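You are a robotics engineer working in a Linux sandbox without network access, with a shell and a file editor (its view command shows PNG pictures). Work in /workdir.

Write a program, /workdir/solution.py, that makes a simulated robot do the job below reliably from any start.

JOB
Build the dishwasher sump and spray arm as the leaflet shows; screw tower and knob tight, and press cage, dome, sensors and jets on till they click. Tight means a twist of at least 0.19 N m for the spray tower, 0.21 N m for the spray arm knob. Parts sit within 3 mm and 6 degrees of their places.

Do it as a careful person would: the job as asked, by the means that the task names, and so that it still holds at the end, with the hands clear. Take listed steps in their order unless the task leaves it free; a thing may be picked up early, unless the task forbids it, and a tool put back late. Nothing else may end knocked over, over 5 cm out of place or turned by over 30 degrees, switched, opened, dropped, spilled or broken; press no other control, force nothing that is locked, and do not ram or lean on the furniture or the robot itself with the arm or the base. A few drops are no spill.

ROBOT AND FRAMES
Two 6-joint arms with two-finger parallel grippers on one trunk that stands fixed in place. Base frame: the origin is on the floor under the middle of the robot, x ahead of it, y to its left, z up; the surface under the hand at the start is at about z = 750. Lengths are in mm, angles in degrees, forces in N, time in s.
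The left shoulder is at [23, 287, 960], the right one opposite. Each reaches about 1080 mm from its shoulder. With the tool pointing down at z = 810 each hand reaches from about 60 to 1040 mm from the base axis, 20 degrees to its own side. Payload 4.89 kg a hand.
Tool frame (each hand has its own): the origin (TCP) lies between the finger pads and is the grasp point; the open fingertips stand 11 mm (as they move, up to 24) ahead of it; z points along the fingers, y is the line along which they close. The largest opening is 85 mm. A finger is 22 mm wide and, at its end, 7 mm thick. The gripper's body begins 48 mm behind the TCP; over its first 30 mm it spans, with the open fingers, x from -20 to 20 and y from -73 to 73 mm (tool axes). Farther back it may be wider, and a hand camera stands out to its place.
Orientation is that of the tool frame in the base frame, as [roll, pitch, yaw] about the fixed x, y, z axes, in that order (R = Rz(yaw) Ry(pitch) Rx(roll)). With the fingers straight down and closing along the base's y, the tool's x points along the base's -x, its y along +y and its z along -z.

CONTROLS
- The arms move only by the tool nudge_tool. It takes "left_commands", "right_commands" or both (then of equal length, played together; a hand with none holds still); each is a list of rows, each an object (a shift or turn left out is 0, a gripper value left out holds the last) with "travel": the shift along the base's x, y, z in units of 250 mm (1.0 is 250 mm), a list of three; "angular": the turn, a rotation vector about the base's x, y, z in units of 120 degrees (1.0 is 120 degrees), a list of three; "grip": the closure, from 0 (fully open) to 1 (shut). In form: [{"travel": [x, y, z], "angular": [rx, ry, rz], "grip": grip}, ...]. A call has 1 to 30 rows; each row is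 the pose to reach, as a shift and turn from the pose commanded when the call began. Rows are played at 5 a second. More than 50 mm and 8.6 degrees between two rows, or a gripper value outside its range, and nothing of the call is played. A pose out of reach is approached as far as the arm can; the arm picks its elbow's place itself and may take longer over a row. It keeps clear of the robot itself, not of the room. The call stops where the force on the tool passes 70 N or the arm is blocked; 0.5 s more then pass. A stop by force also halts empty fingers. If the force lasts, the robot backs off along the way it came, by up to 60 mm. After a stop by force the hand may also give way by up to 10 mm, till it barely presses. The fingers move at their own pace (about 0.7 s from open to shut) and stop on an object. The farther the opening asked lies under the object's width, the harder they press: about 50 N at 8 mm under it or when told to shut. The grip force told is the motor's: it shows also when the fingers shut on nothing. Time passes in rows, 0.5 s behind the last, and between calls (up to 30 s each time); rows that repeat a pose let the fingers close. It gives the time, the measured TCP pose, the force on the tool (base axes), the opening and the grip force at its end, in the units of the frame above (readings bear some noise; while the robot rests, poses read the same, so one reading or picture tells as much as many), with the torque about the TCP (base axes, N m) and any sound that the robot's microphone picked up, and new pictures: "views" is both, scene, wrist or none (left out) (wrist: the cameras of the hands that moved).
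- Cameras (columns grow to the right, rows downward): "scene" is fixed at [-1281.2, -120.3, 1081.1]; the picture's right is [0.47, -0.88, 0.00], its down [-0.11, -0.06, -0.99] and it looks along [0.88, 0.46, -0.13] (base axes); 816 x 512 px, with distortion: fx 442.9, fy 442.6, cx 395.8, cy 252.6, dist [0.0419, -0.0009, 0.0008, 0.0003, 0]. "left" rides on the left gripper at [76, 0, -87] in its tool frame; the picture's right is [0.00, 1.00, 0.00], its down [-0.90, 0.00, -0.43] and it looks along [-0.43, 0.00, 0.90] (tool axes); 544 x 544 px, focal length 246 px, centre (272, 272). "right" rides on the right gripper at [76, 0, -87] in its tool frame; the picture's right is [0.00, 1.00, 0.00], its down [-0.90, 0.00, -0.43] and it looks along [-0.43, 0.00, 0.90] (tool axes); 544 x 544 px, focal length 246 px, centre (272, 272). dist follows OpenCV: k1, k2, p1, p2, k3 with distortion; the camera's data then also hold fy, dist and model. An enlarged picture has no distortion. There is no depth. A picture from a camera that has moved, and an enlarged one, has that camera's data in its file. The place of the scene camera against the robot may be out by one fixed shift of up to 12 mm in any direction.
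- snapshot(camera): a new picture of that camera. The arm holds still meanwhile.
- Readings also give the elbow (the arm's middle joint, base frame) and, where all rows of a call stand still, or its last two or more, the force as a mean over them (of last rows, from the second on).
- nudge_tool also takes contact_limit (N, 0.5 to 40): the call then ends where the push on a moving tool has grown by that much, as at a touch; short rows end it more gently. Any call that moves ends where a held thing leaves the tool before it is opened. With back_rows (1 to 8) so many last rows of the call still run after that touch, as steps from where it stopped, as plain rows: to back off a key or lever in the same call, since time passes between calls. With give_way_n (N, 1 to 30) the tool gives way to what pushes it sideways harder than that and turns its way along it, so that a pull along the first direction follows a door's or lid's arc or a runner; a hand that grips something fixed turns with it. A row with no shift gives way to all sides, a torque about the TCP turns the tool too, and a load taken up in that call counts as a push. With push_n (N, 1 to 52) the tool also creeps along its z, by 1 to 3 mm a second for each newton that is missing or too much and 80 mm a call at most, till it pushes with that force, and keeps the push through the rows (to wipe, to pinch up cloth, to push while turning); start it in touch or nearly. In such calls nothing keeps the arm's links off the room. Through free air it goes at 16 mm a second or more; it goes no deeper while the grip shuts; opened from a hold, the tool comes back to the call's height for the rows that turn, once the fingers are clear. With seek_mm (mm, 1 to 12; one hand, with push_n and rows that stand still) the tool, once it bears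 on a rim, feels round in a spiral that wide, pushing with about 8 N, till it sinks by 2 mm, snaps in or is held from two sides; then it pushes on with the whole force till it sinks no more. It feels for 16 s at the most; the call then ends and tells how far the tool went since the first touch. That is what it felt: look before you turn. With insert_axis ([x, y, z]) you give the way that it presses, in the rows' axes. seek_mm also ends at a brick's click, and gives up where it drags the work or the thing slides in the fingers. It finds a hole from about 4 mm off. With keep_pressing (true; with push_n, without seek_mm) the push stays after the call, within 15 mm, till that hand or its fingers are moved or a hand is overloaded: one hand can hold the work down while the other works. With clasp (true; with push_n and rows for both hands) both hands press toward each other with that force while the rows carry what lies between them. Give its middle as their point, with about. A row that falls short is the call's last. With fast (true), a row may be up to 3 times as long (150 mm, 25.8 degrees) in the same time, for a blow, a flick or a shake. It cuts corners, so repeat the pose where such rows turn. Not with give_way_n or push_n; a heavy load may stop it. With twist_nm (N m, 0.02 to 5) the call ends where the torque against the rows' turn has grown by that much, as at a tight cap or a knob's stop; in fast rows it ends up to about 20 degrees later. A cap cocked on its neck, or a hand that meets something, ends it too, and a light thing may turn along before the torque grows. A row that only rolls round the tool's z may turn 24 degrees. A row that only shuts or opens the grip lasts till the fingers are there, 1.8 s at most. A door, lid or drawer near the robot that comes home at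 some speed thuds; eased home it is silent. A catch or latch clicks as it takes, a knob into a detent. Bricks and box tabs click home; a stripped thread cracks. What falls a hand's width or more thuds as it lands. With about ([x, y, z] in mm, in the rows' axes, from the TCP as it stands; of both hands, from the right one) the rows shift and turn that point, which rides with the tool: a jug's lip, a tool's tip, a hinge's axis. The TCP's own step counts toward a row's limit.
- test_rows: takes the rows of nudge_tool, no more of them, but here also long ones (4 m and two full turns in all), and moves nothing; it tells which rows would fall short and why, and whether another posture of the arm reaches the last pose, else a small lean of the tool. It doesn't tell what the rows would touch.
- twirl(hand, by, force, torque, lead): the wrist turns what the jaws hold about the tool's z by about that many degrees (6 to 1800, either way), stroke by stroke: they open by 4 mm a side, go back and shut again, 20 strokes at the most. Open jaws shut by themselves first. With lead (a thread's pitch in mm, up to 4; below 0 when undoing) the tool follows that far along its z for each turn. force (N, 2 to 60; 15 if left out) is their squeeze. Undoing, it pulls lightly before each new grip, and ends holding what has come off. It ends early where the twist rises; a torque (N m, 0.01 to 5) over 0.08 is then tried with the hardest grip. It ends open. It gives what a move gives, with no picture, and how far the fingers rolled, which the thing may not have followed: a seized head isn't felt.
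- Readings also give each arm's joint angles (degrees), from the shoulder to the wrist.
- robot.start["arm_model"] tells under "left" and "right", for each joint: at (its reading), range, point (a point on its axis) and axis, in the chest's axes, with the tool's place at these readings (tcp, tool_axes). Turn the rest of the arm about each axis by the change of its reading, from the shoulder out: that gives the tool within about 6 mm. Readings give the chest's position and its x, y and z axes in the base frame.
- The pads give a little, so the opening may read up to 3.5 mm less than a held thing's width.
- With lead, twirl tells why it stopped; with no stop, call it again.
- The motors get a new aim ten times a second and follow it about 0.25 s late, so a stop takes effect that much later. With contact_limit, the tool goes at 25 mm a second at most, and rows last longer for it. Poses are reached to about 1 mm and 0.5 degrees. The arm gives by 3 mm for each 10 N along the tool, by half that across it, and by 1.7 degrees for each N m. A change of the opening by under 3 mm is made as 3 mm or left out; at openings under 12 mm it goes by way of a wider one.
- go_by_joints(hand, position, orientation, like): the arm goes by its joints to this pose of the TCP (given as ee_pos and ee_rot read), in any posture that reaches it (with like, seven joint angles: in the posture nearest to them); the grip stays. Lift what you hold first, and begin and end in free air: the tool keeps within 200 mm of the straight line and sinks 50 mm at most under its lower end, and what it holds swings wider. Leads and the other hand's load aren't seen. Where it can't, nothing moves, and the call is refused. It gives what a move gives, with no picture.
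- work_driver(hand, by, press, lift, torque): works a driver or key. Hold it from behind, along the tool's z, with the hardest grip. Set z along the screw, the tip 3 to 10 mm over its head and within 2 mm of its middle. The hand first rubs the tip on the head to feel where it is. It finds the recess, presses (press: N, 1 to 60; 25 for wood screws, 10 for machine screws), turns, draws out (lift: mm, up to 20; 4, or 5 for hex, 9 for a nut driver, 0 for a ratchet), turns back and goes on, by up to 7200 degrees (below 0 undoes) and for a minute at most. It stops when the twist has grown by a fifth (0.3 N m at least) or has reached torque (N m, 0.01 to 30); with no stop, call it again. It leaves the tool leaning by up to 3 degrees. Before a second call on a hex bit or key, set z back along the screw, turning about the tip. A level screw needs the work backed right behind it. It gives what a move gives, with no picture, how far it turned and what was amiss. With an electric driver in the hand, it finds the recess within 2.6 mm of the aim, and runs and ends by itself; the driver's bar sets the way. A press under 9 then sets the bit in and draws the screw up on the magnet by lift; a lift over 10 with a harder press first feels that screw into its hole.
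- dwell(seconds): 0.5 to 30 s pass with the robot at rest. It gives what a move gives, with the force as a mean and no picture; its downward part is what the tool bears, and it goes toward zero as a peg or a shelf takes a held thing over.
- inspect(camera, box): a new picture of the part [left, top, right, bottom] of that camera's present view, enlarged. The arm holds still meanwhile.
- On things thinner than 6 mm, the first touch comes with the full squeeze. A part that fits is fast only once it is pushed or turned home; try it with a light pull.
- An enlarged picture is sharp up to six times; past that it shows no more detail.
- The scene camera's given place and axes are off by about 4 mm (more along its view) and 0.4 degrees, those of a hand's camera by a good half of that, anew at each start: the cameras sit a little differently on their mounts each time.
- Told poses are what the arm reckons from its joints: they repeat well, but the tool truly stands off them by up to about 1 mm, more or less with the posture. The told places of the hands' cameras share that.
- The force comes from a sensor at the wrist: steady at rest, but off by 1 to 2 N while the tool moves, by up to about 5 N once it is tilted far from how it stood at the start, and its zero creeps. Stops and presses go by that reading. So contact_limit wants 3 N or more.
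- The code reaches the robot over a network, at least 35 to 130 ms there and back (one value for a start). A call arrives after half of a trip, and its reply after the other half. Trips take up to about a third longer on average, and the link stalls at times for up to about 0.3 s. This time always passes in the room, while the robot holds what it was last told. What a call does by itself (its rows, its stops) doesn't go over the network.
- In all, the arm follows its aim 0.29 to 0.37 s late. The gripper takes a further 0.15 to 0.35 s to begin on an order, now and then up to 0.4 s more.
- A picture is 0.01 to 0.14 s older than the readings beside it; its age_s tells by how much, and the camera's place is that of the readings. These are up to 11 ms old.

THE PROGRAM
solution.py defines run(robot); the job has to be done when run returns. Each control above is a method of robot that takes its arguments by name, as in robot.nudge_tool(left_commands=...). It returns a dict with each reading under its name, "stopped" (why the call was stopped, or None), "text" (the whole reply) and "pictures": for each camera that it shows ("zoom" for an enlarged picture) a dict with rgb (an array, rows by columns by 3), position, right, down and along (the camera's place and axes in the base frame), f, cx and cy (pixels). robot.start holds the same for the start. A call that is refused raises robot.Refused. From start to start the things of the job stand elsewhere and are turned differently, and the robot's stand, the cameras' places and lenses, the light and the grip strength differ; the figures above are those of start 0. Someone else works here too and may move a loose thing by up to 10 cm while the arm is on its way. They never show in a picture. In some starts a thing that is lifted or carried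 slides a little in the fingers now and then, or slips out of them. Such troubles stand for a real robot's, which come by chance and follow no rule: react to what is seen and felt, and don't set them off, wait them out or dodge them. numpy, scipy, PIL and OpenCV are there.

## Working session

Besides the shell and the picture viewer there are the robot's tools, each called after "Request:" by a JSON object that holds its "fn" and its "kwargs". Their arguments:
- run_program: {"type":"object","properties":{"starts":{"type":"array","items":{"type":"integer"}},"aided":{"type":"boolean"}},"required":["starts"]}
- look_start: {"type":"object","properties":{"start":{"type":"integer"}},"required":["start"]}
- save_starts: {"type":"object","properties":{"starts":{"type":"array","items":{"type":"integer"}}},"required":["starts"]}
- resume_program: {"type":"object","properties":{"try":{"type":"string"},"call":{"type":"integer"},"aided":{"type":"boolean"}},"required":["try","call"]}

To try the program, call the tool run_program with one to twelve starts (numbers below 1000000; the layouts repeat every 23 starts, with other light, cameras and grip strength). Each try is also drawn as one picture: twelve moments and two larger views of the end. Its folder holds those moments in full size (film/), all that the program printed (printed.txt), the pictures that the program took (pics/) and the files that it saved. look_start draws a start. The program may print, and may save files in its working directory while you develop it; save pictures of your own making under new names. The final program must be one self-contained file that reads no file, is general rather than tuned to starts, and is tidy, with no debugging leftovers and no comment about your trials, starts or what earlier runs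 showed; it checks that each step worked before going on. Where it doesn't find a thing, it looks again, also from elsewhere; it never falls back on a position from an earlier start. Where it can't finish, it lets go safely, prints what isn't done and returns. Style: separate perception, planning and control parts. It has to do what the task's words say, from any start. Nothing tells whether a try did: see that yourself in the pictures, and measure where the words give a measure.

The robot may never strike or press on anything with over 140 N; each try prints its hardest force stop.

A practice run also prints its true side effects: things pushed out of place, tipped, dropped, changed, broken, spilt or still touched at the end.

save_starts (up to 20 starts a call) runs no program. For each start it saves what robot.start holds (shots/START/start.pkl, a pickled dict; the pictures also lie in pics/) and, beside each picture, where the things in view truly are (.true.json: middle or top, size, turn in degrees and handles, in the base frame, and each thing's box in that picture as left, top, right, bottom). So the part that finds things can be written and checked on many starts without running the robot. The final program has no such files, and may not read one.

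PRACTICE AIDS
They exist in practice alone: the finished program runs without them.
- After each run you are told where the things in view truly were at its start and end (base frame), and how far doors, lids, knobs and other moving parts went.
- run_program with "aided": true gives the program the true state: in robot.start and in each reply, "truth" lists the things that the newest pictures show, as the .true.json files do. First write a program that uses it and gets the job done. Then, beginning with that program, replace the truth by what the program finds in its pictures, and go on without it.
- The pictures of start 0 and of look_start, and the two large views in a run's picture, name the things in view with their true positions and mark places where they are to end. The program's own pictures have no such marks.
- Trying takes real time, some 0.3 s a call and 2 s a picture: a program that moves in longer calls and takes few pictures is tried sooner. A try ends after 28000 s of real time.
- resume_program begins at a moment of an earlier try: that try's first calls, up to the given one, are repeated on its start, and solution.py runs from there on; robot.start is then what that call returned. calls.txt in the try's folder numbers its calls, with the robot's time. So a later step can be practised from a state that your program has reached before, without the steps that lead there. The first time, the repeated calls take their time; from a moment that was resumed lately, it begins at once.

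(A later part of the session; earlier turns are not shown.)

View /workdir/tmp/o.png

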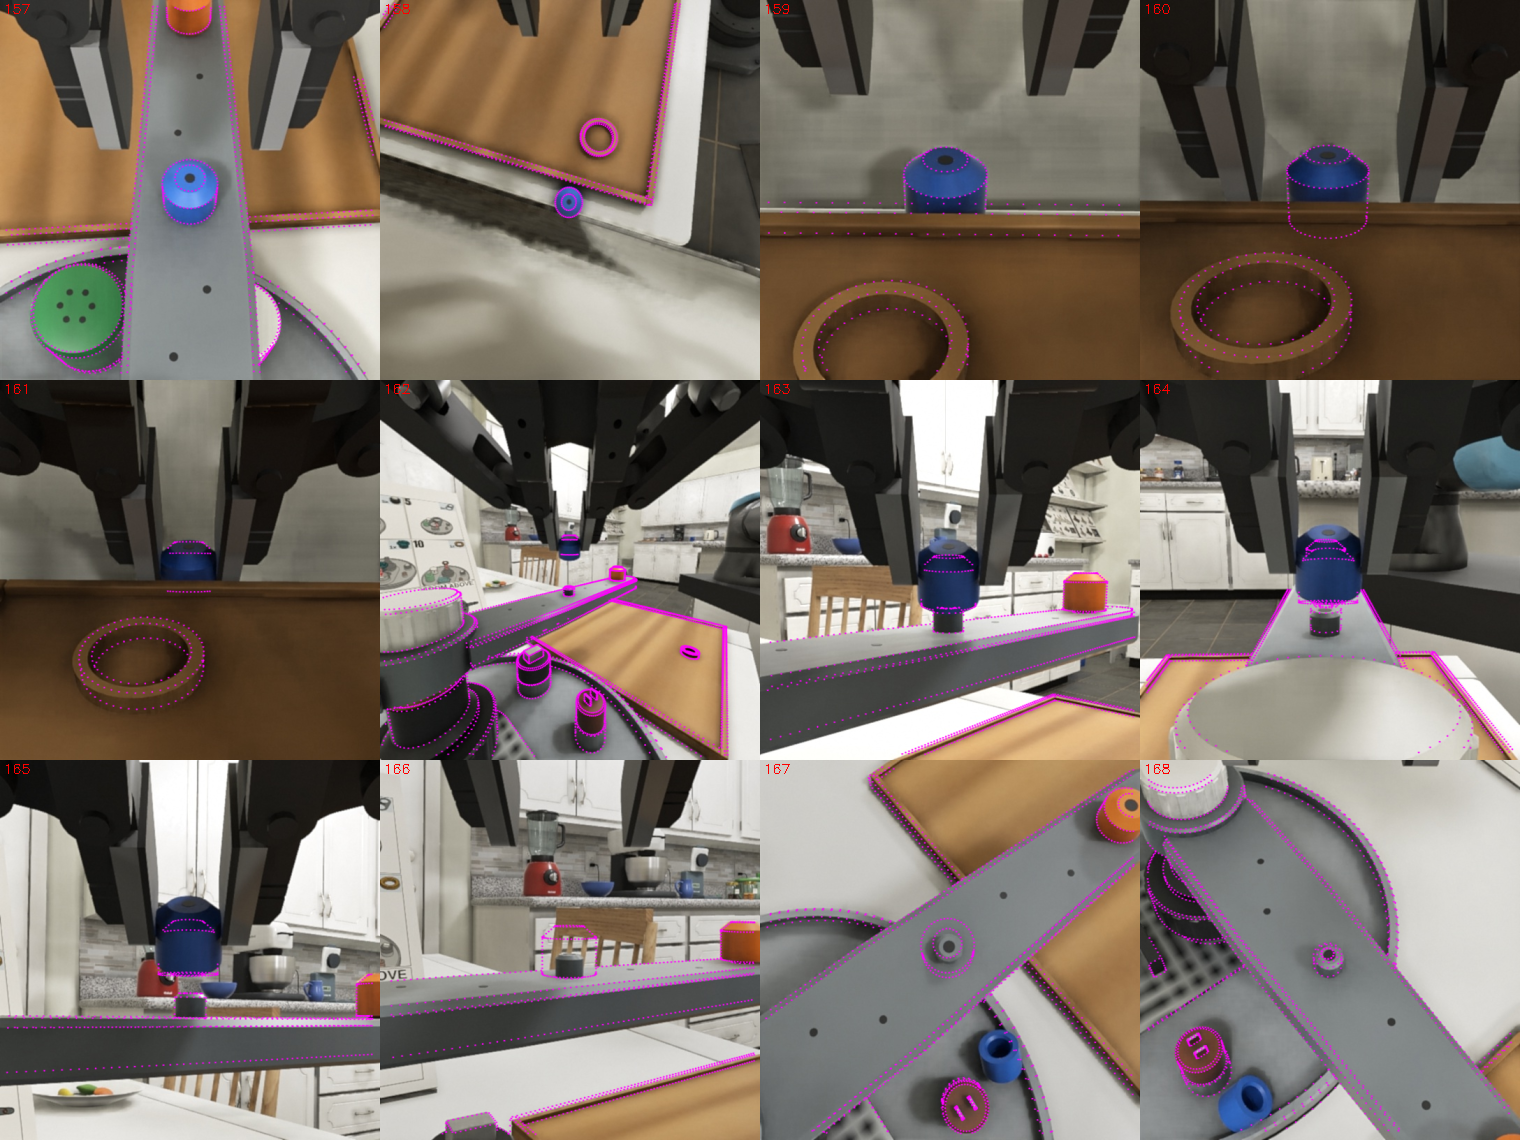

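```bash
cd /workdir; cat src/c_perception.py
```

```text
from b_models import *  # DEV
# ======================================================================================
# Perception
# ======================================================================================


class Camera:
    """A hand's camera. Its mount (pose in the tool frame) is refined from pictures."""

    def __init__(self, picture, tool):
        told = np.eye(4)
        told[:3] = np.column_stack([picture[key] for key in ("right", "down", "along", "position")])
        told[:3, :3] = Rotation.from_matrix(told[:3, :3]).as_matrix()
        self.mount = inverse(tool) @ told
        self.focal = picture["f"]
        self.size = picture["rgb"].shape[0]
        self.grey = np.full(3, 0.55)


class View:
    """A picture of a hand's camera, with the pose and the opening of the hand at that moment."""

    def __init__(self, picture, camera, tool, opening):
        self.camera, self.tool, self.opening = camera, tool, opening
        self.rgb = picture["rgb"]
        self.focal, self.centre = picture["f"], np.array([picture["cx"], picture["cy"]]) - 0.5
        blur = max(0.8, 0.25 * self.focal / camera.focal)
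        self.smooth = cv2.GaussianBlur(self.rgb.astype(np.float32) / 255, (0, 0), blur)
        self.lab = cv2.cvtColor(self.smooth, cv2.COLOR_RGB2Lab) * np.float32([1, 1.3, 1.3])
        self.clear = np.ones(self.rgb.shape[:2], np.uint8)
        for corners in corners_of(hand_boxes(opening)[:7]):
            outline = cv2.convexHull(self.project(carry(tool, corners)).round().astype(np.int32))
            cv2.fillConvexPoly(self.clear, outline, 0)
        margin = 2 * round(3 * self.focal / camera.focal) + 1
        self.clear = cv2.erode(self.clear, np.ones((margin, margin), np.uint8), borderValue=0)
        self.maps = {}

    @property
    def pose(self):
        return self.tool @ self.camera.mount

    @property
    def eye(self):
        return origin(self.pose)

    def depth(self, points):
        return (points - self.eye) @ self.pose[:3, 2]

    def project(self, points):
        pose = self.pose
        local = (np.reshape(points, (-1, 3)) - pose[:3, 3]) @ pose[:3, :3]
        pixels = self.centre + self.focal * local[:, :2] / np.maximum(local[:, 2:], 1)
        return pixels.reshape(*np.shape(points)[:-1], 2)

    def rays(self, pixels):
        slopes = (np.asarray(pixels, float) - self.centre) / self.focal
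        return np.concatenate([slopes, np.ones_like(slopes[..., :1])], axis=-1) @ self.pose[:3, :3].T

    def on_level(self, pixels, height):
        """Where the rays through pixels meet a level plane."""
        rays = self.rays(pixels)
        return self.eye + rays * (height - self.eye[2]) / np.minimum(rays[..., 2:], -1e-3)

    def shows(self, points, screens=()):
        """Which points are in the picture, and behind neither the hand nor one of the given bodies."""
        pixels = self.project(points)
        shown = ((pixels > 0) & (pixels < len(self.rgb) - 1)).all(axis=-1)
        shown[shown] = self.clear[tuple(pixels[shown].round().astype(int).T[::-1])] > 0
        for body in screens:
            shown[shown] = ~body.hides(points[shown], self.eye)
        return shown

    def edge_map(self, blur):
        """Per pixel: the edge's strength times cosine and sine of twice its angle, and whether it is in clear view."""
        blur = 2 ** (round(2 * math.log2(max(blur, 0.7))) / 2)
        if blur not in self.maps:
            lab = cv2.GaussianBlur(self.lab, (0, 0), blur)
            dx, dy = (cv2.Sobel(lab, cv2.CV_32F, *order) * math.hypot(blur, 0.8) / 8 for order in ((1, 0), (0, 1)))
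            xx, yy, xy = (dx * dx).sum(axis=2), (dy * dy).sum(axis=2), (dx * dy).sum(axis=2)
            scale = self.clear / (xx + yy + 2.0)
            self.maps[blur] = np.dstack([(xx - yy) * scale, 2 * xy * scale, self.clear]).astype(np.float32)
        return self.maps[blur]

    def likeness(self, colour):
        """Per pixel, from 0 to 1: how well it suits a colour of the palette, and better than wood does."""
        if colour not in self.maps:
            logs = np.log(self.smooth / np.float32(self.camera.grey) + 0.06)
            red, blue, light = logs[..., 0] - logs[..., 1], logs[..., 2] - logs[..., 1], logs.mean(axis=2)
            own, wood = (
                np.exp(-0.5 * (((red - r) ** 2 + (blue - b) ** 2) / spread ** 2
                               + (light - np.clip(light, dark, bright)) ** 2 / 0.2 ** 2))
                for r, b, spread, dark, bright in (PALETTE[colour], PALETTE["wood"]))
            self.maps[colour] = own / (own + (colour != "wood") * wood + 0.05)
        return self.maps[colour]

    def fill(self, colour):
        """Like `likeness`, but nil where the hand is in the way; a mesh has to show its weave too."""
        if ("fill", colour) not in self.maps:
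            fill = self.clear * self.likeness(colour)
            if colour == "mesh":
                scale = self.focal / self.depth(self.on_level(np.array(self.clear.shape) / 2, TABLE_HEIGHT + 50))
                light = np.log(self.smooth.mean(axis=2) + 0.03)
                light = cv2.GaussianBlur(light, (0, 0), 0.7 * scale) - cv2.GaussianBlur(light, (0, 0), 2.5 * scale)
                least = cv2.cornerMinEigenVal(light, round(10 * scale)) * scale ** 2
                fill *= np.clip(12 * np.sqrt(np.maximum(least, 0)) - 0.2, 0, 1)
            self.maps["fill", colour] = fill
        return self.maps["fill", colour]


def sample(image, pixels):
    """The image's values at any array of pixel positions."""
    count = pixels.size // 2
    flat = np.zeros((count // 1024 + 1, 1024, 2), np.float32)
    flat.reshape(-1, 2)[:count] = pixels.reshape(-1, 2)
    values = cv2.remap(image, flat, None, cv2.INTER_LINEAR, borderMode=cv2.BORDER_REPLICATE)
    return values.reshape(-1, *image.shape[2:])[:count].reshape(pixels.shape[:-1] + image.shape[2:])


def visible_edges(body, view, others):
    """The body's edges that the view shows, in the body's frame."""
    points, tangents = body.shape.edges(carry(inverse(body.pose), view.eye))
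    shown = view.shows(carry(body.pose, points), {body, *others})
    return points[shown], tangents[shown]


def match_edges(view, points, tangents, reach):
    """Seeks an edge of the picture within `reach` mm across each model edge.

    Gives the directions of search (base frame), how far along them the edge lies, and its contrast.
    """
    across = unit(np.cross(tangents, points - view.eye))
    pixel = float(np.median(view.depth(points))) / view.focal
    step = max(0.5 * pixel, reach / 24)
    count = math.ceil(max(reach, 1.5 * pixel) / step) + 2
    offsets = np.arange(-count, count + 1) * step
    start = view.project(points)
    pace = view.project(points + across) - start
    profile = sample(view.lab, start[:, None] + offsets[None, :, None] * pace[:, None])
    contrast = np.linalg.norm(profile[:, 2:] - profile[:, :-2], axis=-1) * max(pixel, 0.2, step) / step
    before, middle, after = contrast[:, :-2], contrast[:, 1:-1], contrast[:, 2:]
    nearness = np.exp(-(offsets[2:-2] / offsets[-3]) ** 2)
    merit = np.where((middle >= before) & (middle >= after), np.sqrt(middle) * nearness, 0)
    best = np.arange(len(points)), merit.argmax(axis=1)
    bend = np.minimum(before[best] - 2 * middle[best] + after[best], -1e-6)
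    distance = offsets[2:-2][best[1]] + step * np.clip(0.5 * (before[best] - after[best]) / bend, -0.5, 0.5)
    return across, distance, np.where(merit[best] > 0, middle[best], 0)


def align(body, views, freedom, reaches, others=(), axes=np.eye(3), riders=(), camera=None):
    """Moves the body, with those that ride on it, till their edges lie on those of the pictures.

    `freedom` tells how far the pose may be off, along and about `axes` (0 holds it);
    `reaches` are the shrinking widths of the search. A given camera's mount is fitted too.
    """
    group = [body, *riders]
    spread = np.hstack([freedom, (3, 3, 3, 0.4, 0.4, 0.4) if camera else np.zeros(6)])
    moved = np.zeros(12)
    for round_, reach in enumerate(reaches):
        if round_ % 3 == 0:
            edges = [(view, member, *visible_edges(member, view, [*group, *others]))
                     for view in views for member in group]
        slopes, gaps, weights = [np.zeros((0, 12))], [np.zeros(0)], [np.zeros(0)]
        for view, member, points, tangents in edges:
            if len(points) < 5:
                continue
            points = carry(member.pose, points)
            across, distance, contrast = match_edges(view, points, tangents @ member.pose[:3, :3].T, reach)
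            mount = view.tool[:3, :3]
            slopes.append(np.hstack([
                across @ axes, np.radians(np.cross(points - body.middle, across)) @ axes,
                -across @ mount, -np.radians(np.cross(points - view.eye, across)) @ mount]))
            gaps.append(distance)
            weights.append(np.clip(contrast / 6 - 0.15, 0, 1))
        slopes, gaps, weights = np.vstack(slopes) * spread, np.hstack(gaps), np.hstack(weights)
        step = np.zeros(12)
        for _ in range(4):
            trust = weights / (1 + ((gaps - slopes @ step) / max(0.15, reach / 4)) ** 2) / max(0.5, reach) ** 2
            step = np.linalg.solve(slopes.T @ (slopes * trust[:, None]) + np.eye(12),
                                   slopes.T @ (trust * gaps) - moved)
        moved += step
        step *= spread
        motion = shift(axes @ step[:3]) @ turn(axes @ step[3:6], body.middle)
        for member in group:
            member.pose = motion @ member.pose
        if camera:
            camera.mount = shift(step[6:9]) @ turn(step[9:], origin(camera.mount)) @ camera.mount


def grid(reach, step):
    """Level offsets that fill a disc."""
    line_ = np.arange(-(reach // step), reach // step + 1) * step
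    offsets = np.array([(x, y, 0.0) for x in line_ for y in line_])
    return offsets[np.linalg.norm(offsets, axis=1) <= reach]


def thinned(count, *arrays):
    keep = np.linspace(0, len(arrays[0]) - 1, min(count, len(arrays[0]))).astype(int)
    return [array[keep] for array in arrays]


def edge_support(view, points, tangents, offsets, tolerance):
    """For each offset of some model edges: the mean support by the picture's edges, and the share in view."""
    moved = offsets[:, None] + points
    start = view.project(moved)
    dx, dy = np.moveaxis(unit(view.project(moved + tangents) - start), -1, 0)
    blur = tolerance * view.focal / max(float(np.median(view.depth(moved))), 60)
    cosine, sine, clear = np.moveaxis(sample(view.edge_map(blur), start), -1, 0)
    share = clear.mean(axis=1)
    return (cosine * (dy * dy - dx * dx) - 2 * sine * dx * dy).mean(axis=1) / np.maximum(share, 0.6), share


def peaks(scores, places, count, distance):
    """Indices of the best scores whose places lie apart."""
    found, free = [], np.ones(len(scores), bool)
    while free.any() and len(found) < count:
        found.append(int(np.where(free, scores, -np.inf).argmax()))
        free &= np.linalg.norm(places - places[found[-1]], axis=1) > distance
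    return found


def find_housing(view, table):
    """The housing in a view, and how well it fits: first its rim, then the turn that suits its ports."""
    centre = view.eye * (1, 1, 0) + Z * table
    offsets = grid(600, 6)
    rim, _ = edge_support(view, *circle(centre + Z * 43, 107, 12), offsets, 2.5)
    found = []
    for index in peaks(rim, offsets, 3, 60):
        body = Body(HOUSING, shift(centre + offsets[index]))
        points, tangents = thinned(400, *HOUSING.edges(carry(inverse(body.pose), view.eye)))
        tops = points[:, 2] > 42
        nearby = grid(6, 3)
        trials = [(pose, edge_support(view, carry(pose, points[tops]), tangents[tops] @ pose[:3, :3].T, nearby, 1.5)[0])
                  for pose in (body.pose @ turn(Z * yaw) for yaw in range(0, 360, 4))]
        pose, support = max(trials, key=lambda trial: trial[1].max())
        body.pose = shift(nearby[support.argmax()]) @ pose
        align(body, [view], (10, 10, 5, 0, 0, 5), (4, 3, 3, 2, 2, 1.5))
        points, tangents = visible_edges(body, view, ())
        if len(points) > 100:
            support, _ = edge_support(view, carry(body.pose, points), tangents @ body.pose[:3, :3].T, np.zeros((1, 3)), 0.7)
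            found.append((support[0], body))
    return max(found, key=lambda pair: pair[0], default=(0, None))


def visible_faces(body, view, others):
    """Points of the body's surface that face the camera, and their colours."""
    points, normals = body.points, body.shape.normals @ body.pose[:3, :3].T
    facing = ((normals * unit(view.eye - points)).sum(axis=1) > 0.35) & view.shows(points)
    points, colours = thinned(250, points[facing], body.shape.colours[facing])
    shown = view.shows(points, {body, *others})
    return points[shown], colours[shown]


def colour_support(view, points, colours, offsets):
    """For each offset of some coloured points: how well the picture's colours suit them."""
    pixels = view.project(offsets[:, None] + points)
    return sum(sample(view.likeness(colour), pixels[:, colours == colour]).sum(axis=1)
               for colour in set(colours)) / len(colours)


def supports(body, view, others, offsets, tolerance, within=math.inf, count=400):
    """For each offset of a body: the support by the view's edges and by its colours, from 0 to 1.

    Only what lies `within` that distance of the body's axis counts.
    """
    edges, tangents = visible_edges(body, view, others)
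    near = np.hypot(*edges[:, :2].T) < within
    edges, tangents = thinned(count, edges[near], tangents[near])
    faces, colours = visible_faces(body, view, others)
    near = np.hypot(*carry(inverse(body.pose), faces)[:, :2].T) < within
    faces, colours = thinned(count // 2, faces[near], colours[near])
    if len(edges) < 20 or len(faces) < 8:
        return np.zeros((2, len(offsets)))
    return np.array([edge_support(view, carry(body.pose, edges), tangents @ body.pose[:3, :3].T, offsets, tolerance)[0],
                     colour_support(view, faces, colours, offsets)])


def match(body, view, others=(), tolerance=0.4):
    """How well a view shows a body at its pose, from 0 to 1."""
    return float(np.prod(supports(body, view, others, np.zeros((1, 3)), tolerance)))


def presence(body, view, others=()):
    """Like `match`, for a part that is known to be there: where its edges fit well, glare may spoil its colour."""
    edges, colours = supports(body, view, others, np.zeros((1, 3)), 0.4)[:, 0]
    return float(edges * max(colours, min(0.6, 4 * (edges - 0.45))))


def evidence(body, view, others, tolerance):
    """The support by a view's edges summed over a body's edges, so that hiding some of them gains nothing."""
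    edges, tangents = visible_edges(body, view, others)
    if len(edges) < 20:
        return 0
    support, _ = edge_support(view, carry(body.pose, edges), tangents @ body.pose[:3, :3].T, np.zeros((1, 3)), tolerance)
    return len(edges) * (support[0] - 0.2)


def stands_out(body, view, others):
    """Whether a body has outlines of its own in a view, in all directions, and not just those of other bodies."""
    points, tangents = body.shape.edges(carry(inverse(body.pose), view.eye))
    points, tangents = carry(body.pose, points), tangents @ body.pose[:3, :3].T
    taken = [view.project(carry(other.pose, visible_edges(other, view, ())[0])) for other in others
             if np.linalg.norm(other.middle - body.middle) < other.shape.reach + body.shape.reach + 30]
    gaps = cKDTree(np.vstack([(-1e4, -1e4), *taken])).query(view.project(points))[0]
    front = ~body.hides(points, view.eye)
    own = front & view.shows(points, others) & (gaps > 2.5 * view.focal / view.depth(body.middle))
    sectors = np.degrees(np.arctan2(*(view.project(points + tangents) - view.project(points)).T)) % 180 // 45
    weakest = min((edge_support(view, points[chosen], tangents[chosen], np.zeros((1, 3)), 0.5)[0][0]
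                   for chosen in own & (sectors == np.arange(4)[:, None]) if chosen.sum() > 8), default=0)
    return own.sum() > 0.35 * front.sum() and weakest > 0.08


def rest_poses(shape, tilts):
    """Poses of a shape on a level top, with its middle over the origin, for given tilts."""
    poses = []
    for angle in tilts:
        pose = turn(Y * angle) @ shift(-shape.middle)
        pose = shift(-Z * carry(pose, shape.points)[:, 2].min()) @ pose
        yaws = range(0, 360, 12) if shape.wide or angle % 180 else (0,)
        poses += [turn(Z * yaw) @ pose for yaw in yaws]
    return poses


def orient(body, views, period, others=()):
    """Turns a body about its own axis to where it suits the views best."""
    step = min(8, 200 / body.shape.radius)
    tolerance = step * body.shape.radius / 130 if body.shape.wide else 0.4
    poses = [body.pose @ turn(Z * angle) for angle in np.arange(-period / 2, period / 2, step)]
    score = match if body.shape.wide else evidence
    body.pose = max(poses, key=lambda pose: sum(score(Body(body.shape, pose), view, others, tolerance) for view in views))


def spot(kind, view, places, tilts, others=(), tries=3):
    """Seeks parts of a kind at some places of support. Gives pairs (score, body), the best first."""
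    shape = kind.shape
    blur = 0.4 * min(shape.radius, 30) * view.focal / float(np.median(view.depth(places)))
    small = cv2.resize(view.likeness(shape.colour) * view.clear, None, fx=0.25, fy=0.25, interpolation=cv2.INTER_AREA)
    middles = places + Z * min(shape.height / 2, shape.radius)
    tint = sample(cv2.GaussianBlur(small, (0, 0), blur / 4), (view.project(middles) - 1.5) / 4)
    places = places[(tint > (0.4 if shape.wide else 0.12)) & view.shows(middles)]
    tiles = np.unique(places[:, :2] // 120, axis=0, return_inverse=True)[1].ravel()
    trials = []
    for tile, pose in itertools.product(np.unique(tiles), rest_poses(shape, tilts)):
        inside = places[tiles == tile]
        centre = inside[np.linalg.norm(inside - inside.mean(axis=0), axis=1).argmin()]
        edges, colours = supports(Body(shape, shift(centre) @ pose), view, (), inside - centre,
                                  2 if shape.wide else 1, 60, 100)
        scores = colours * (edges + 0.5)
        trials += [(scores[index], shift(inside[index]) @ pose) for index in peaks(scores, inside, tries, 12)]
    if not trials:
        return []
    scores, poses = map(np.array, zip(*trials))
    marks = np.array([[0, 0, 0, 1], [0, 0, shape.height, 1], [30 * shape.wide, 0, 0, 1]]).T
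    found = []
    for index in peaks(scores, (poses @ marks).reshape(len(poses), -1), tries, 10):
        body = Body(shape, poses[index])
        slant = 8 if 1 < tilt(body.pose) < 179 else 0
        if shape.wide:
            orient(body, [view], 24, others)
        align(body, [view], (3, 3, 0, slant, slant, 5), (4, 3, 2, 1.5) if shape.wide else (2, 1.5), others)
        if kind.period and not shape.wide:
            orient(body, [view], kind.period, others)
        align(body, [view], (3, 3, 0, slant, slant, 5), (1.5, 1, 1, 0.7), others)
        found.append((match(body, view, others), body))
    return sorted(found, key=lambda pair: -pair[0])


@functools.cache
def aspects(shape):
    """How a shape looks from all round, about its middle.

    Gives the directions and, for each: edges, their tangents, faces, their colours, and points beside its outline.
    """
    heights = np.linspace(-0.99, 0.99, 140)[:, None]
    directions = np.sqrt(1 - heights ** 2) * np.vstack([ring(1, 137.5 * row) for row in range(140)]) + heights * Z
    looks = []
    for eye in shape.middle + directions * (200 + shape.reach):
        edges, tangents = shape.edges(eye)
        edges, tangents = (array[~shape.hides(edges, eye)] for array in (edges, tangents))
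        facing = (shape.normals * unit(eye - shape.points)).sum(axis=1) > 0
        faces, colours = thinned(200, shape.points[facing], shape.colours[facing])
        faces, colours = (array[~shape.hides(faces, eye)] for array in (faces, colours))
        across = unit(np.cross(tangents, edges - eye)) * min(shape.radius / 5, 5)
        beside = np.vstack([edges + across, edges - across])
        beside = beside[~shape.hides(beside + unit(beside - eye) * 2 * shape.reach, eye)]
        looks.append([array[np.linspace(0, len(array) - 1, count).astype(int)] for array, count in (
            (edges - shape.middle, 80), (tangents, 80), (faces - shape.middle, 40), (colours, 40),
            (beside - shape.middle, 40))])
    return directions, *map(np.array, zip(*looks))


def rate_poses(shape, view, turns, places, tolerance):
    """How well a view suits each of many turns of a shape, with its middle at as many places."""
    directions, *looks = aspects(shape)
    nearest = (turns.inv().apply(view.eye - places) @ directions.T).argmax(axis=1)
    edges, tangents, faces, colours, beside = (look[nearest] for look in looks)
    axes = turns.inv().as_matrix()
    faces, beside = (view.project(points @ axes + places[:, None]) for points in (faces, beside))
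    inside = sum(sample(view.fill(colour), faces) * (colours == colour) for colour in np.unique(shape.colours))
    return inside.mean(axis=1) * (1 - 0.7 * sample(view.fill(shape.colour), beside).mean(axis=1)) \
        * np.maximum(edge_support(view, edges @ axes, tangents @ axes, places, tolerance)[0] + 0.3, 0)


def likely_places(shape, views, centre, reach, twins):
    """Places over a spot of the table for a part's middle, and the odds of each by its colour in the views."""
    places = centre + np.random.default_rng().uniform((-reach, -reach, 4), (reach, reach, 140), (300000, 3))
    odds = np.ones(len(places))
    for view in views:
        size = min(shape.radius, 30) * view.focal / view.depth(centre + 40 * Z)
        patch, field = (cv2.GaussianBlur(view.fill(shape.colour), (0, 0), size * share) for share in (0.3, 1.2))
        odds *= (sample(patch * (1 - 0.9 * field), view.project(places)) * view.shows(places)) ** 2
    for twin in twins:
        odds *= np.linalg.norm(places - twin.middle, axis=1) > twin.shape.radius
    return places, (odds + 1e-20) / (odds + 1e-20).sum()


def spot_anyhow(shape, views, centre, reach, twins, tries):
    """Seeks a part over a spot of the table by breeding poses: in any attitude, but a wide one face up."""
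    random, found = np.random.default_rng(), []
    pool, odds = likely_places(shape, views, centre, reach, twins)
    levers = np.ptp(shape.points, axis=0)[[1, 0, 0]].clip(50 * shape.wide)
    for _ in range(tries):
        turns, places = Rotation.random(6000), random.choice(pool, 6000, p=odds)
        if shape.wide:
            turns = Rotation.from_euler("xyz", random.normal(0, (0.4, 25 / shape.radius, 3), (6000, 3)))
        for step in np.geomspace(1, 0.3, 12) * min(8, shape.radius / 6 + 0.5):
            rates = np.prod([rate_poses(shape, view, turns, places, step * (1 if shape.wide else 0.3))
                             for view in views], axis=0) * (turns.apply(Z)[:, 2] > (0.6 if shape.wide else -2))
            parents = np.repeat(np.argsort(-rates)[:60], 7)
            noise = random.normal(0, step, (420, 6)) * (np.arange(420) % 7 > 0)[:, None]
            turns = turns[parents] * Rotation.from_rotvec(1.5 * noise[:, :3] / levers)
            places = places[parents] + noise[:, 3:]
        found.append(Body(shape, shift(places[0]) @ turn(turns[0].as_rotvec(degrees=True)) @ shift(-shape.middle)))
    return found


def pin_down(kind, body, views, others):
    """Fits a part in any attitude to some views; tells how much speaks for it, to compare it with other poses."""
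    align(body, views, (5, 5, 5, 8, 8, 8), (4, 3, 3, 2, 1.5, 1) if kind.shape.wide else (2, 2, 1.5, 1), others)
    if kind.period and not kind.shape.wide:
        orient(body, views, kind.period, others)
    align(body, views, (2, 2, 2, 4, 4, 4), (1, 1, 0.7, 0.5), others)
    return np.prod([max(0, evidence(body, view, others, 0.4)) * match(body, view, others) for view in views])


def overlap(first, second, view):
    """Whether one of two bodies covers much of the other in a view."""
    return any(front.hides(thinned(100, back.points)[0], view.eye).mean() > 0.4
               for front, back in ((first, second), (second, first)))


def find_tray(view, centre, yaw):
    """The tray near a place on the table, from its colour and then its edges; None if there is none."""
    places = centre + grid(230, 3) + Z * TRAY_FLOOR
    wooden = (sample(view.likeness("wood"), view.project(places)) > 0.6) & view.shows(places)
    if wooden.sum() < 2500:
        return None
    body = Body(TRAY, shift(*np.median(places[wooden], axis=0)[:2], centre[2]))
    rim = stacked([solid.edges(None, 8) for solid in TRAY.solids[1:]])
    points, tangents = (column[rim[0][:, 2] == TRAY_RIM] for column in rim)
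    nearby = grid(36, 2.5)
    trials = [(pose, edge_support(view, carry(pose, points), tangents @ pose[:3, :3].T, nearby, 2)[0])
              for pose in (body.pose @ turn(Z * (yaw + angle)) for angle in range(-30, 31, 2))]
    pose, support = max(trials, key=lambda trial: trial[1].max())
    body.pose = shift(nearby[support.argmax()]) @ pose
    align(body, [view], (3, 3, 0, 0, 0, 2), (3, 2, 1.5, 1.5, 1, 1))
    return body if match(body, view, tolerance=1) > 0.4 else None


def find_table_edge(view, frame):
    """The table's left edge as a pose whose y runs along it: the line where the bright top ends."""
    along = np.arange(BENCH_FRONT + 40, BENCH_BACK, 3)[:, None] * Y
    offsets = np.arange(-BENCH_WIDTH - 60, -BENCH_WIDTH + 90, 0.5)[:, None, None] * X
    trials = []
    for angle in np.arange(-12, 12.1, 0.5):
        pose = frame @ turn(Z * angle)
        inner, outer = (view.project(carry(pose, along + offsets + side * X)) for side in (1.5, -1.5))
        drop = np.clip(sample(view.lab[..., 0], inner) - sample(view.lab[..., 0], outer), -8, 8)
        plain = sample(view.likeness("white") * view.clear, inner) * (1 - sample(view.likeness("wood"), outer))
        scores = (drop * plain).mean(axis=1)
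        trials.append((scores.max(), pose @ shift(offsets[scores.argmax(), 0])))
    score, pose = max(trials, key=lambda trial: trial[0])
    return pose if score > 2 else None


def calibrate(housing, views):
    """Fits the housing's pose and the camera's mount and white balance to views from several sides."""
    camera, fits = views[0].camera, []
    pose, mount = housing.pose, camera.mount
    for offset in (np.zeros(3), *3 * ring(4)):
        housing.pose, camera.mount = pose, shift(offset) @ mount
        align(housing, views, (10, 10, 0, 0, 0, 5), (8, 6, 5, 4, 3, 3), camera=camera)
        align(housing, views, (3, 3, 3, 0, 0, 2), (3, 2, 2, 1.5, 1, 1, 0.7, 0.5, 0.5), camera=camera)
        camera.grey = np.median(np.vstack([sample(view.smooth, view.project(visible_faces(housing, view, ())[0]))
                                           for view in views]), axis=0)
        fits.append((min(match(housing, view) for view in views), housing.pose, camera.mount, camera.grey))
        if fits[-1][0] > 0.66:
            break
    score, housing.pose, camera.mount, camera.grey = max(fits, key=lambda fit: fit[0])
    return score


def follow(kind, body, view, others, play=2.5):
    """Fits a part at rest to a new view, and tells how well it shows there."""
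    spin = 3 if tilt(body.pose) > 1 else kind.spin
    align(body, [view], (play, play, 0, 0, 0, spin), (play, 1.5, 1, 1, 0.7, 0.5), others)
    return presence(body, view, others)


def fit_in_hand(kind, view, guess):
    """The pose of a held part in the tool frame, which may have slid between the pads, and its score."""
    axes, pivot = view.tool[:3, :3], carry(view.tool @ guess, kind.shape.middle)
    offsets = grid(12, 1.5)[:, (0, 2, 1)] @ axes.T
    trials = []
    for angle in range(-24, 25, 6):
        pose = turn(axes[:, 1] * angle, pivot) @ view.tool @ guess
        edges, colours = supports(Body(kind.shape, pose), view, (), offsets, 0.8, 80, 150)
        scores = colours * (edges + 0.5) - 0.004 * np.linalg.norm(offsets, axis=1) - 0.002 * abs(angle)
        trials.append((scores.max(), shift(offsets[scores.argmax()]) @ pose))
    fits = []
    for pose, bonus in ((view.tool @ guess, 0.05), (max(trials, key=lambda trial: trial[0])[1], 0)):
        body = Body(kind.shape, pose)
        align(body, [view], (2, 0.5, 2, 0.5, 4, 5 * bool(kind.period)), (2, 1.5, 1, 1, 0.7, 0.5, 0.4), axes=axes)
        fits.append((presence(body, view) + bonus, inverse(view.tool) @ body.pose))
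    return max(fits, key=lambda fit: fit[0])


def seen_apart(shape, view, first, second):
    """How far a shape at two poses seems to be apart, across the line of sight."""
    points = thinned(100, shape.points[np.hypot(*shape.points[:, :2].T) < 80])[0]
    pixels = view.project(carry(first, points)) - view.project(carry(second, points))
    return float(np.linalg.norm(pixels, axis=1).mean() * view.depth(carry(first, shape.middle)) / view.focal)
```

```bash
cd /workdir; cat dev_log.py; cat t50.py; cat t51.py; for r in runs/039_*; do awk -v r=$r '/^==/{p=$2" "$3} /in hand/{ if ($6>1.0 || $5<0.5) print r, p, $0}' $r/notes.txt; done | cut -c6-150
```

```text
import pickle, time, os
np.set_printoptions(precision=1, suppress=True, linewidth=250)
DEV = dict(job=None, calls=0, pending=None, n=0, t=0)
def _fmt(x):
    if isinstance(x, (float, np.floating)): return f'{x:.2f}'
    if isinstance(x, (tuple, list)): return '(' + ' '.join(map(_fmt, x)) + ')'
    return str(x)
_print = print
def print(*a, quiet=False):
    with open('notes.txt', 'a') as f: _print(*a, file=f)
    if not quiet and not str(a[0]).endswith('looking again'): _print(*a)
def note(*things): print(f'  [{DEV["calls"]} p{DEV["n"]}]', *map(_fmt, things), quiet=True)
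def _state(job):
    sc = job.scene
    return dict(H=sc.housing.pose, frame=sc.frame, wall=sc.wall, back=sc.back, trays={k: b.pose for k, b in sc.trays.items()},
        holders=[(k, b.pose) for k, b in zip(sc.trays, sc.holders)], busy=set(job.busy),
        parts=[(p.state, p.body and p.body.pose, p.mount, p.turned) for p in sc.parts],
        cams={k: (h.camera.mount, h.camera.grey, h.aim) for k, h in job.hands.items()},
        held={k: (w.part and sc.parts.index(w.part), w.grip and vars(w.grip), w.seen) for k, w in job.workers.items()})
def _restore(job, S):
    job.use_scene(Scene(Body(HOUSING, S['frame']))); sc = job.scene; sc.housing.pose = S['H']; sc.wall = S['wall']; job.busy = S['busy']
    sc.trays = {k: Body(TRAY, p) for k, p in S['trays'].items()}; sc.holders = [Body(HOLDERS[k][0], p) for k, p in S['holders']]
    for p, (st, pose, mount, turned) in zip(sc.parts, S['parts']):
        p.state, p.body, p.mount, p.turned = st, None if pose is None else Body(p.kind.shape, pose), mount, turned
    sc.back = S.get('back') or carry(inverse(sc.frame), sc.arm.body.middle)[1] + LEAFLET_GAP
    for k, (m, g, aim) in S['cams'].items(): h = job.hands[k]; h.camera.mount, h.camera.grey, h.aim = m, g, aim
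def _flush():
    if DEV['pending'] is None: return
    v, side = DEV['pending']; DEV['pending'] = None; job = DEV['job']
    if not job.scene: return
    with open('views.pkl', 'ab') as f:
        pickle.dump(dict(n=DEV['n'], call=DEV['calls'], side=side, tool=v.tool, opening=v.opening, mount=v.camera.mount, grey=v.camera.grey, state=_state(job), truth=DEV.get('truth'),
            pic=dict(jpg=cv2.imencode('.jpg', v.rgb[..., ::-1], [1, 95])[1], f=v.focal, cx=v.centre[0] + .5, cy=v.centre[1] + .5)), f)
class _Robot:
    def __init__(s, r):
        s.r = r; s.start = r.start; s.Refused = r.Refused
        global RESUME
        if RESUME:
            now = r.dwell(seconds=0.5)
            RESUME = min(RESUME, key=lambda c: sum(np.linalg.norm(origin(v[2]) - now[k + '_ee_pos']) for k, v in pickle.load(open(f'/workdir/runs/{c[0]}/state{c[1]}.pkl', 'rb'))['cams'].items()))
            first = pickle.load(open(f'/workdir/runs/{RESUME[0]}/start.pkl', 'rb')); DEV['calls'] = RESUME[1] + 1; note('resumed', RESUME)
            s.start = {**first, **{k: v for k, v in now.items() if k.startswith(('left_', 'right_'))}}
        pickle.dump(s.start, open('start.pkl', 'wb'))
    def __getattr__(s, name):
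        def call(**k):
            _flush(); DEV['calls'] += 1; rep = getattr(s.r, name)(**k)
            if 'truth' in rep:
                DEV['truth'] = rep['truth']; T = {t['name']: t for t in rep['truth']}; h = T.get('sump housing'); DEV['h'] = h = h or DEV.get('h')
                ys = {n[-5:]: round(wrap(T[n]['yaw'] - h['yaw'])) for n in ('spray tower', 'spray arm knob', 'lower spray arm') if h and n in T and T[n]['centre'][2] > 830}
                if any(DEV.setdefault('ys', {}).get(k) != v for k, v in ys.items()): DEV['ys'].update(ys); note('TRUE', ys, h['yaw'])
            if name != 'inspect':
                DEV['t'] = rep.get('t', 0)
                for l in rep['text'].split('\n'):
                    if not l.startswith(('t:', 'left_', 'right_', 'chest', 'head pan')) and 'joints allow' not in l and 'as much as was asked' not in l and 'amount asked' not in l and l.strip(): note('>>', l[:230])
            return rep
        return call
_look = Hand.look
def look(self, *a):
    v = _look(self, *a); DEV['n'] += 1; DEV['pending'] = (v, self.side); return v
Hand.look = look
_init = Job.__init__
def init(self, robot): DEV['job'] = self; _init(self, robot)
Job.__init__ = init
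_persist = Job.persist
def persist(self, what, step, *a):
    if RESUME and (what == 'looking over the bench' or (a and isinstance(a[0], Part) and (a[0].state == 'done' or a[0].state == 'seated' and a[0].kind.fit == 'jet')) or (what.startswith('making room') and self.scene.arm.state != 'loose') or (a and isinstance(a[0], list) and a[0][0].state == 'done')): return
    print(f'== {what} call {DEV["calls"]} t {DEV["t"]} cpu {time.process_time():.0f}', quiet=True)
    pickle.dump(_state(self), open(f'state{DEV["calls"]}.pkl', 'wb'))
    return _persist(self, what, step, *a)
Job.persist = persist
_set_up = Job.set_up
def set_up(self):
    if not RESUME: return _set_up(self)
    _restore(self, pickle.load(open(f'/workdir/runs/{RESUME[0]}/state{RESUME[1]}.pkl', 'rb')))
Job.set_up = set_up
_run = run
def run(robot):
    try: _run(_Robot(robot))
    finally: _flush(); print('calls', DEV['calls'], 't', DEV['t'], 'cpu', round(time.process_time()))
from show import *
V=load_views(sys.argv[1]); last=None
for n,l in V.items():
    for t in l['truth'] or []:
        if sys.argv[2] in t['name']:
            s=(tuple(np.round(np.array(t['centre'])/3)),t['tilt'],t['yaw']//3)
            if s!=last: print(n,l['call'],t['centre'],t['yaw'],t['tilt'],'tool',origin(l['tool']).round(),l['side'])
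            last=s
"""t51.py run n partindex: plan for a part as the logged scene had it"""
from show import *
from e_planning import *
import e_planning,time
e_planning.note=lambda *a:print('  ',*a)
def planner(run,n,side=None):
    l=load_views(run)[n]; v,sc=get(l); side=side or l['side']; st=pickle.load(open(glob.glob(f'runs/{run}*/start.pkl')[0],'rb'))
    chest=shift(st['chest position']); chest[:3,:3]=np.array(st['chest axes']).T; sc.back=l['state']['back']
    return sc,Planner(sc,Linkage(st['arm_model'][side],chest),v.camera)
if __name__=='__main__':
  for a in sys.argv[1:]:
    r,n,i=a.split(':'); sc,pl=planner(r if '_' in r else '037_start'+r,int(n)); p=sc.parts[int(i)]; t0=time.time()
    print(a,p.kind.name,carry(inverse(sc.frame),p.body.middle).round(),round(tilt(p.body.pose))); g=pl.taking(p,True)
    print('  shove',None if g else pl.shoving(p) is not None,'%.0fs'%(time.time()-t0))
039_start172 heat sensor   [206 p56] in hand 0.41 4.78 [10.  -0.1  4.7] [-0.1 25.6  0.5]
039_start172 heat sensor   [231 p63] in hand 0.22 0.19 [-0.   0.   0.3] [ 0.  -0.2  0.2]
039_start172 heat sensor   [250 p68] in hand 0.46 0.13 [-0.9  0.1  1.2] [-0.1 -0.3 -0.5]
039_start172 heat sensor   [255 p70] in hand 0.46 0.06 [-0.8  0.1  1.2] [-0.2 -0.  -0.1]
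039_start172 tower call   [376 p98] in hand 0.46 0.42 [-0.8 -0.2  1.4] [0.  0.7 0. ]
039_start172 orange jet   [735 p152] in hand 0.46 0.20 [ 1.1  0.2 -1.7] [0.  0.2 0. ]
039_start172 orange jet   [759 p159] in hand 0.42 0.21 [ 1.   0.2 -1.5] [ 0.   0.4 -0. ]
039_start173 orange jet   [719 p136] in hand 0.36 0.35 [ 0.7  0.2 -1.2] [0.  0.7 0. ]
039_start173 orange jet   [725 p138] in hand 0.49 0.08 [ 1.   0.3 -1.6] [0.  1.2 0. ]
039_start173 orange jet   [739 p143] in hand 0.40 0.15 [ 0.9  0.1 -1.1] [0.  0.4 0. ]
039_start174 heat sensor   [192 p53] in hand 0.49 0.12 [-1.   0.1  1. ] [ 0.1 -0.5 -0.1]
039_start174 heat sensor   [207 p57] in hand 0.48 0.18 [-0.4  0.1  0.5] [ 0.  -0.2 -1.2]
039_start174 coarse filter   [457 p106] in hand 0.64 1.83 [0.1 0.  2.7] [ 0.1 -0.4 -0.1]
039_start174 orange jet   [655 p136] in hand 0.43 0.12 [ 1.   0.  -1.1] [-0.   0.6 -0. ]
039_start174 orange jet   [680 p143] in hand 0.42 0.16 [ 0.9 -0.  -0.9] [0.  1.7 0. ]
039_start174 orange jet   [686 p145] in hand 0.44 0.05 [ 1.1  0.  -1.3] [0.  1.5 0. ]
039_start174 blue jet   [709 p150] in hand 0.49 0.10 [ 1.   0.  -1.2] [-0.   0.5 -0. ]
039_start174 blue jet   [715 p152] in hand 0.68 1.21 [ 1.1  0.  -3.4] [-0.   0.5 -0. ]
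039_start175 ball call   [81 p24] in hand 0.75 1.51 [-3.5  0.   0.5] [  0. -18.   0.]
039_start175 heat sensor   [186 p47] in hand 0.27 0.23 [0.2 0.  0.5] [0.1 1.5 0.2]
039_start175 heat sensor   [190 p48] in hand 0.38 0.10 [0.4 0.2 0.5] [ 0.1  1.9 -0.3]
039_start175 heat sensor   [212 p54] in hand 0.45 0.09 [-0.7  0.1  0.9] [-0.1 -0.1 -0.1]
039_start175 making room   [514 p111] in hand 0.45 0.15 [ 1.2  0.1 -1.5] [0.  0.7 0. ]
039_start175 making room   [517 p112] in hand 0.41 0.05 [ 1.6  0.1 -2. ] [0.  1.1 0. ]
039_start175 orange jet   [720 p139] in hand 0.35 0.13 [ 1.   0.1 -1.2] [0.  0.8 0. ]
039_start175 orange jet   [726 p141] in hand 0.45 0.09 [ 1.8  0.1 -2.3] [0.  0.9 0. ]
039_start175 blue jet   [789 p160] in hand 0.46 0.13 [ 1.2  0.1 -1.5] [-0.   0.5 -0. ]
039_start176 ball call   [76 p24] in hand 0.72 1.51 [-4.  0.  1.] [  0. -18.  -0.]
039_start176 heat sensor   [166 p48] in hand 0.46 0.06 [-0.7 -0.1  0.8] [-0.1 -1.5 -0.4]
039_start176 heat sensor   [183 p52] in hand 0.48 0.14 [-0.4  0.1  0.5] [-0.1 -0.3 -0.4]
039_start176 heat sensor   [188 p54] in hand 0.43 0.05 [-0.2  0.1  0.1] [-0.1 -0.2 -0.6]
039_start176 screen call   [259 p68] in hand 0.59 2.80 [0.  0.  4.3] [0.1 0.1 0.1]
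039_start176 diverter disc   [284 p74] in hand 0.48 0.11 [ 0.2  0.1 -0.3] [-0.  -0.6 -0. ]
039_start176 making room   [490 p110] in hand 0.42 0.10 [ 0.9 -0.  -1.3] [ 0.   0.5 -0. ]
039_start176 making room   [493 p111] in hand 0.49 0.03 [ 1.1  0.  -1.5] [ 0.   0.6 -0. ]
039_start176 orange jet   [676 p133] in hand 0.42 0.13 [ 1.   0.  -1.5] [-0.   0.3 -0. ]
039_start176 orange jet   [682 p135] in hand 0.49 0.08 [ 1.5  0.  -2.1] [-0.   0.9  0. ]
039_start177 ball call   [82 p24] in hand 0.74 1.51 [-4.  -0.2  1. ] [ -0. -18.  -0.]
039_start177 heat sensor   [189 p53] in hand 0.40 0.35 [ 0.4  0.2 -0.9] [ 0.1 -0.2  0.6]
039_start177 diverter disc   [307 p79] in hand 0.49 0.34 [-0.1  0.3  0.3] [-0.1  0.  -0.2]
039_start177 making room   [523 p115] in hand 0.42 0.19 [ 0.9 -0.1 -1.4] [0.  0.5 0. ]
039_start177 making room   [526 p116] in hand 0.49 0.10 [ 1.  -0.2 -1.4] [-0.   0.8 -0. ]
039_start177 orange jet   [728 p139] in hand 0.43 0.13 [ 1.1 -0.1 -1.2] [ 0.   0.5 -0. ]
039_start177 orange jet   [757 p146] in hand 0.45 0.13 [ 1.1 -0.1 -1.5] [-0.   0.5  0. ]
039_start178 heat sensor   [199 p53] in hand 0.45 0.06 [-0.4  0.1  0.7] [ 0.  -1.3  0.4]
039_start178 spray arm   [535 p117] in hand 0.28 7.74 [ 4.6 -0.4  1.2] [ 0.1 18.2  0.1]
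039_start178 spray arm   [537 p118] in hand 0.30 0.33 [ 0.7  0.2 -1.2] [0.1 0.1 0.2]
039_start178 orange jet   [706 p135] in hand 0.45 0.13 [ 0.6  0.1 -0.7] [0.  0.5 0. ]
039_start178 orange jet   [734 p142] in hand 0.44 0.12 [ 0.7  0.1 -0.8] [0.  0.7 0. ]
039_start179 heat sensor   [188 p52] in hand 0.43 0.22 [-0.3  0.   0.2] [-0.  -0.1  0.5]
039_start179 making room   [520 p114] in hand 0.44 0.17 [ 0.9 -0.1 -1.3] [0.  0.7 0. ]
039_start179 making room   [523 p115] in hand 0.45 0.04 [ 1.2 -0.2 -1.6] [0. 1. 0.]
039_start179 orange jet   [727 p139] in hand 0.43 0.23 [ 1.3 -0.1 -1.4] [-0.   0.7 -0. ]
039_start179 orange jet   [733 p141] in hand 0.49 0.05 [ 1.7 -0.2 -1.9] [-0.  1. -0.]
039_start179 orange jet   [747 p146] in hand 0.38 0.15 [ 1.1 -0.1 -1.3] [0.  0.8 0. ]
039_start179 blue jet   [772 p153] in hand 0.47 0.10 [ 0.9 -0.  -1.2] [0.  0.5 0. ]
039_start179 blue jet   [793 p160] in hand 0.49 0.16 [ 1.2 -0.1 -1.4] [ 0.   0.8 -0. ]
039_start180 ball call   [74 p24] in hand 0.71 1.52 [-4.   0.2  1.4] [  0. -18.   0.]
039_start180 heat sensor   [180 p46] in hand 0.41 0.27 [-0.4 -0.1  0.5] [ 0.   0.2 -0.5]
039_start180 making room   [522 p108] in hand 0.43 0.16 [ 0.9  0.1 -1.3] [-0.   0.1  0. ]
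039_start180 making room   [525 p109] in hand 0.49 0.18 [ 0.9  0.3 -1.2] [0.  0.3 0. ]
039_start180 orange jet   [702 p133] in hand 0.44 0.20 [ 1.   0.3 -1.2] [0.  1.4 0. ]
039_start180 orange jet   [719 p138] in hand 0.46 0.24 [ 1.   0.2 -1.4] [ 0.  -0.1 -0. ]
039_start180 blue jet   [745 p145] in hand 0.48 0.27 [ 0.8  0.2 -1.2] [ 0.   0.1 -0. ]
039_start180 blue jet   [767 p152] in hand 0.42 0.23 [ 0.8  0.2 -1.2] [-0.   0.2 -0. ]
039_start181 heat sensor   [174 p45] in hand 0.45 0.12 [-0.1 -0.   0. ] [0.  0.3 0.7]
039_start181 heat sensor   [200 p52] in hand 0.42 0.21 [ 0.9  0.  -0.7] [-0.   1.1  0.4]
039_start181 heat sensor   [218 p57] in hand 0.47 0.21 [-0.1  0.2  0.1] [ 0.2 -0.1  0.1]
039_start181 heat sensor   [223 p59] in hand 0.44 0.04 [-0.1  0.1 -0.1] [ 0.2 -0.1 -0.1]
039_start181 making room   [566 p132] in hand 0.42 0.10 [ 0.8 -0.  -1.1] [ 0.   0.3 -0. ]
039_start181 making room   [569 p133] in hand 0.43 0.07 [ 0.8  0.  -1.1] [ 0.1  0.4 -0. ]
039_start181 orange jet   [752 p157] in hand 0.60 1.84 [ 0.6  0.  -3.9] [-0.   0.4 -0. ]
039_start181 orange jet   [770 p162] in hand 0.41 0.06 [ 0.7 -0.  -0.9] [ 0.   0.1 -0. ]
039_start181 orange jet   [776 p164] in hand 0.48 0.08 [ 1.2  0.  -1.5] [ 0.   0.6 -0. ]
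039_start181 blue jet   [794 p169] in hand 0.49 0.10 [ 0.8  0.  -1. ] [ 0.   0.3 -0. ]
039_start181 blue jet   [818 p176] in hand 0.47 0.08 [ 0.8  0.  -1. ] [-0.   0.2  0. ]
039_start182 heat sensor   [200 p52] in hand 0.45 0.13 [ 0.1  0.2 -0.2] [-0.   0.1 -0.7]
039_start182 heat sensor   [218 p57] in hand 0.47 0.11 [-0.6 -0.   0.6] [-0.  -0.3  0.2]
039_start182 fine filter   [433 p93] in hand 0.48 0.17 [-0.1 -0.1 -0.3] [ 0.2 -0.6 -0. ]
039_start182 making room   [536 p114] in hand 0.49 0.11 [ 1.1  0.  -1.5] [ 0.   0.3 -0. ]
039_start182 orange jet   [746 p140] in hand 0.42 0.15 [ 1.1  0.1 -1.5] [0.  0.8 0. ]
039_start182 orange jet   [771 p147] in hand 0.44 0.16 [ 0.8  0.1 -0.8] [0.  1.5 0. ]
039_start182 orange jet   [777 p149] in hand 0.48 0.08 [ 1.2  0.1 -1.4] [0.  1.5 0. ]
039_start182 blue jet   [819 p161] in hand 0.39 2.44 [-4.9 -0.   7. ] [-0.  25.5 -0. ]
039_start182 blue jet   [825 p163] in hand 0.35 4.01 [-1.8 -0.   9.7] [ 0.  -6.7 -0. ]
039_start182 blue jet   [827 p164] in hand 0.45 2.17 [ 2.7  0.1 -0.3] [-0.  16.3 -0. ]
039_start182 blue jet   [830 p165] in hand 0.34 0.30 [ 0.2 -0.2 -0. ] [ 0.  -1.6 -0. ]
039_start183 ball call   [79 p24] in hand 0.70 1.52 [-4.3  0.   1.5] [  0. -18.  -0.]
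039_start183 heat sensor   [172 p46] in hand 0.46 0.15 [ 0.  -0.1 -0.2] [-0.1 -0.3 -0.4]
039_start183 diverter disc   [264 p68] in hand 0.49 0.13 [ 0.4 -0.1 -0.5] [-0.   0.  -0.6]
039_start183 making room   [500 p114] in hand 0.42 0.14 [ 1.  -0.  -1.1] [ 0.   0.5 -0. ]
039_start183 making room   [503 p115] in hand 0.42 0.06 [ 1.1  0.  -1.1] [0.  0.8 0. ]
039_start183 spray arm   [529 p121] in hand 0.41 2.89 [ 3.5 -0.  -0.6] [ 0.   0.2 -0.8]
039_start183 spray arm   [531 p122] in hand 0.59 1.86 [-3.3  0.   3.1] [-0.1  0.1 -0.7]
039_start183 orange jet   [707 p140] in hand 0.41 0.10 [ 0.9  0.  -1.1] [0.  0.4 0. ]
039_start183 blue jet   [767 p155] in hand 0.48 0.11 [ 0.8  0.1 -1.2] [ 0.   0.5 -0. ]
```

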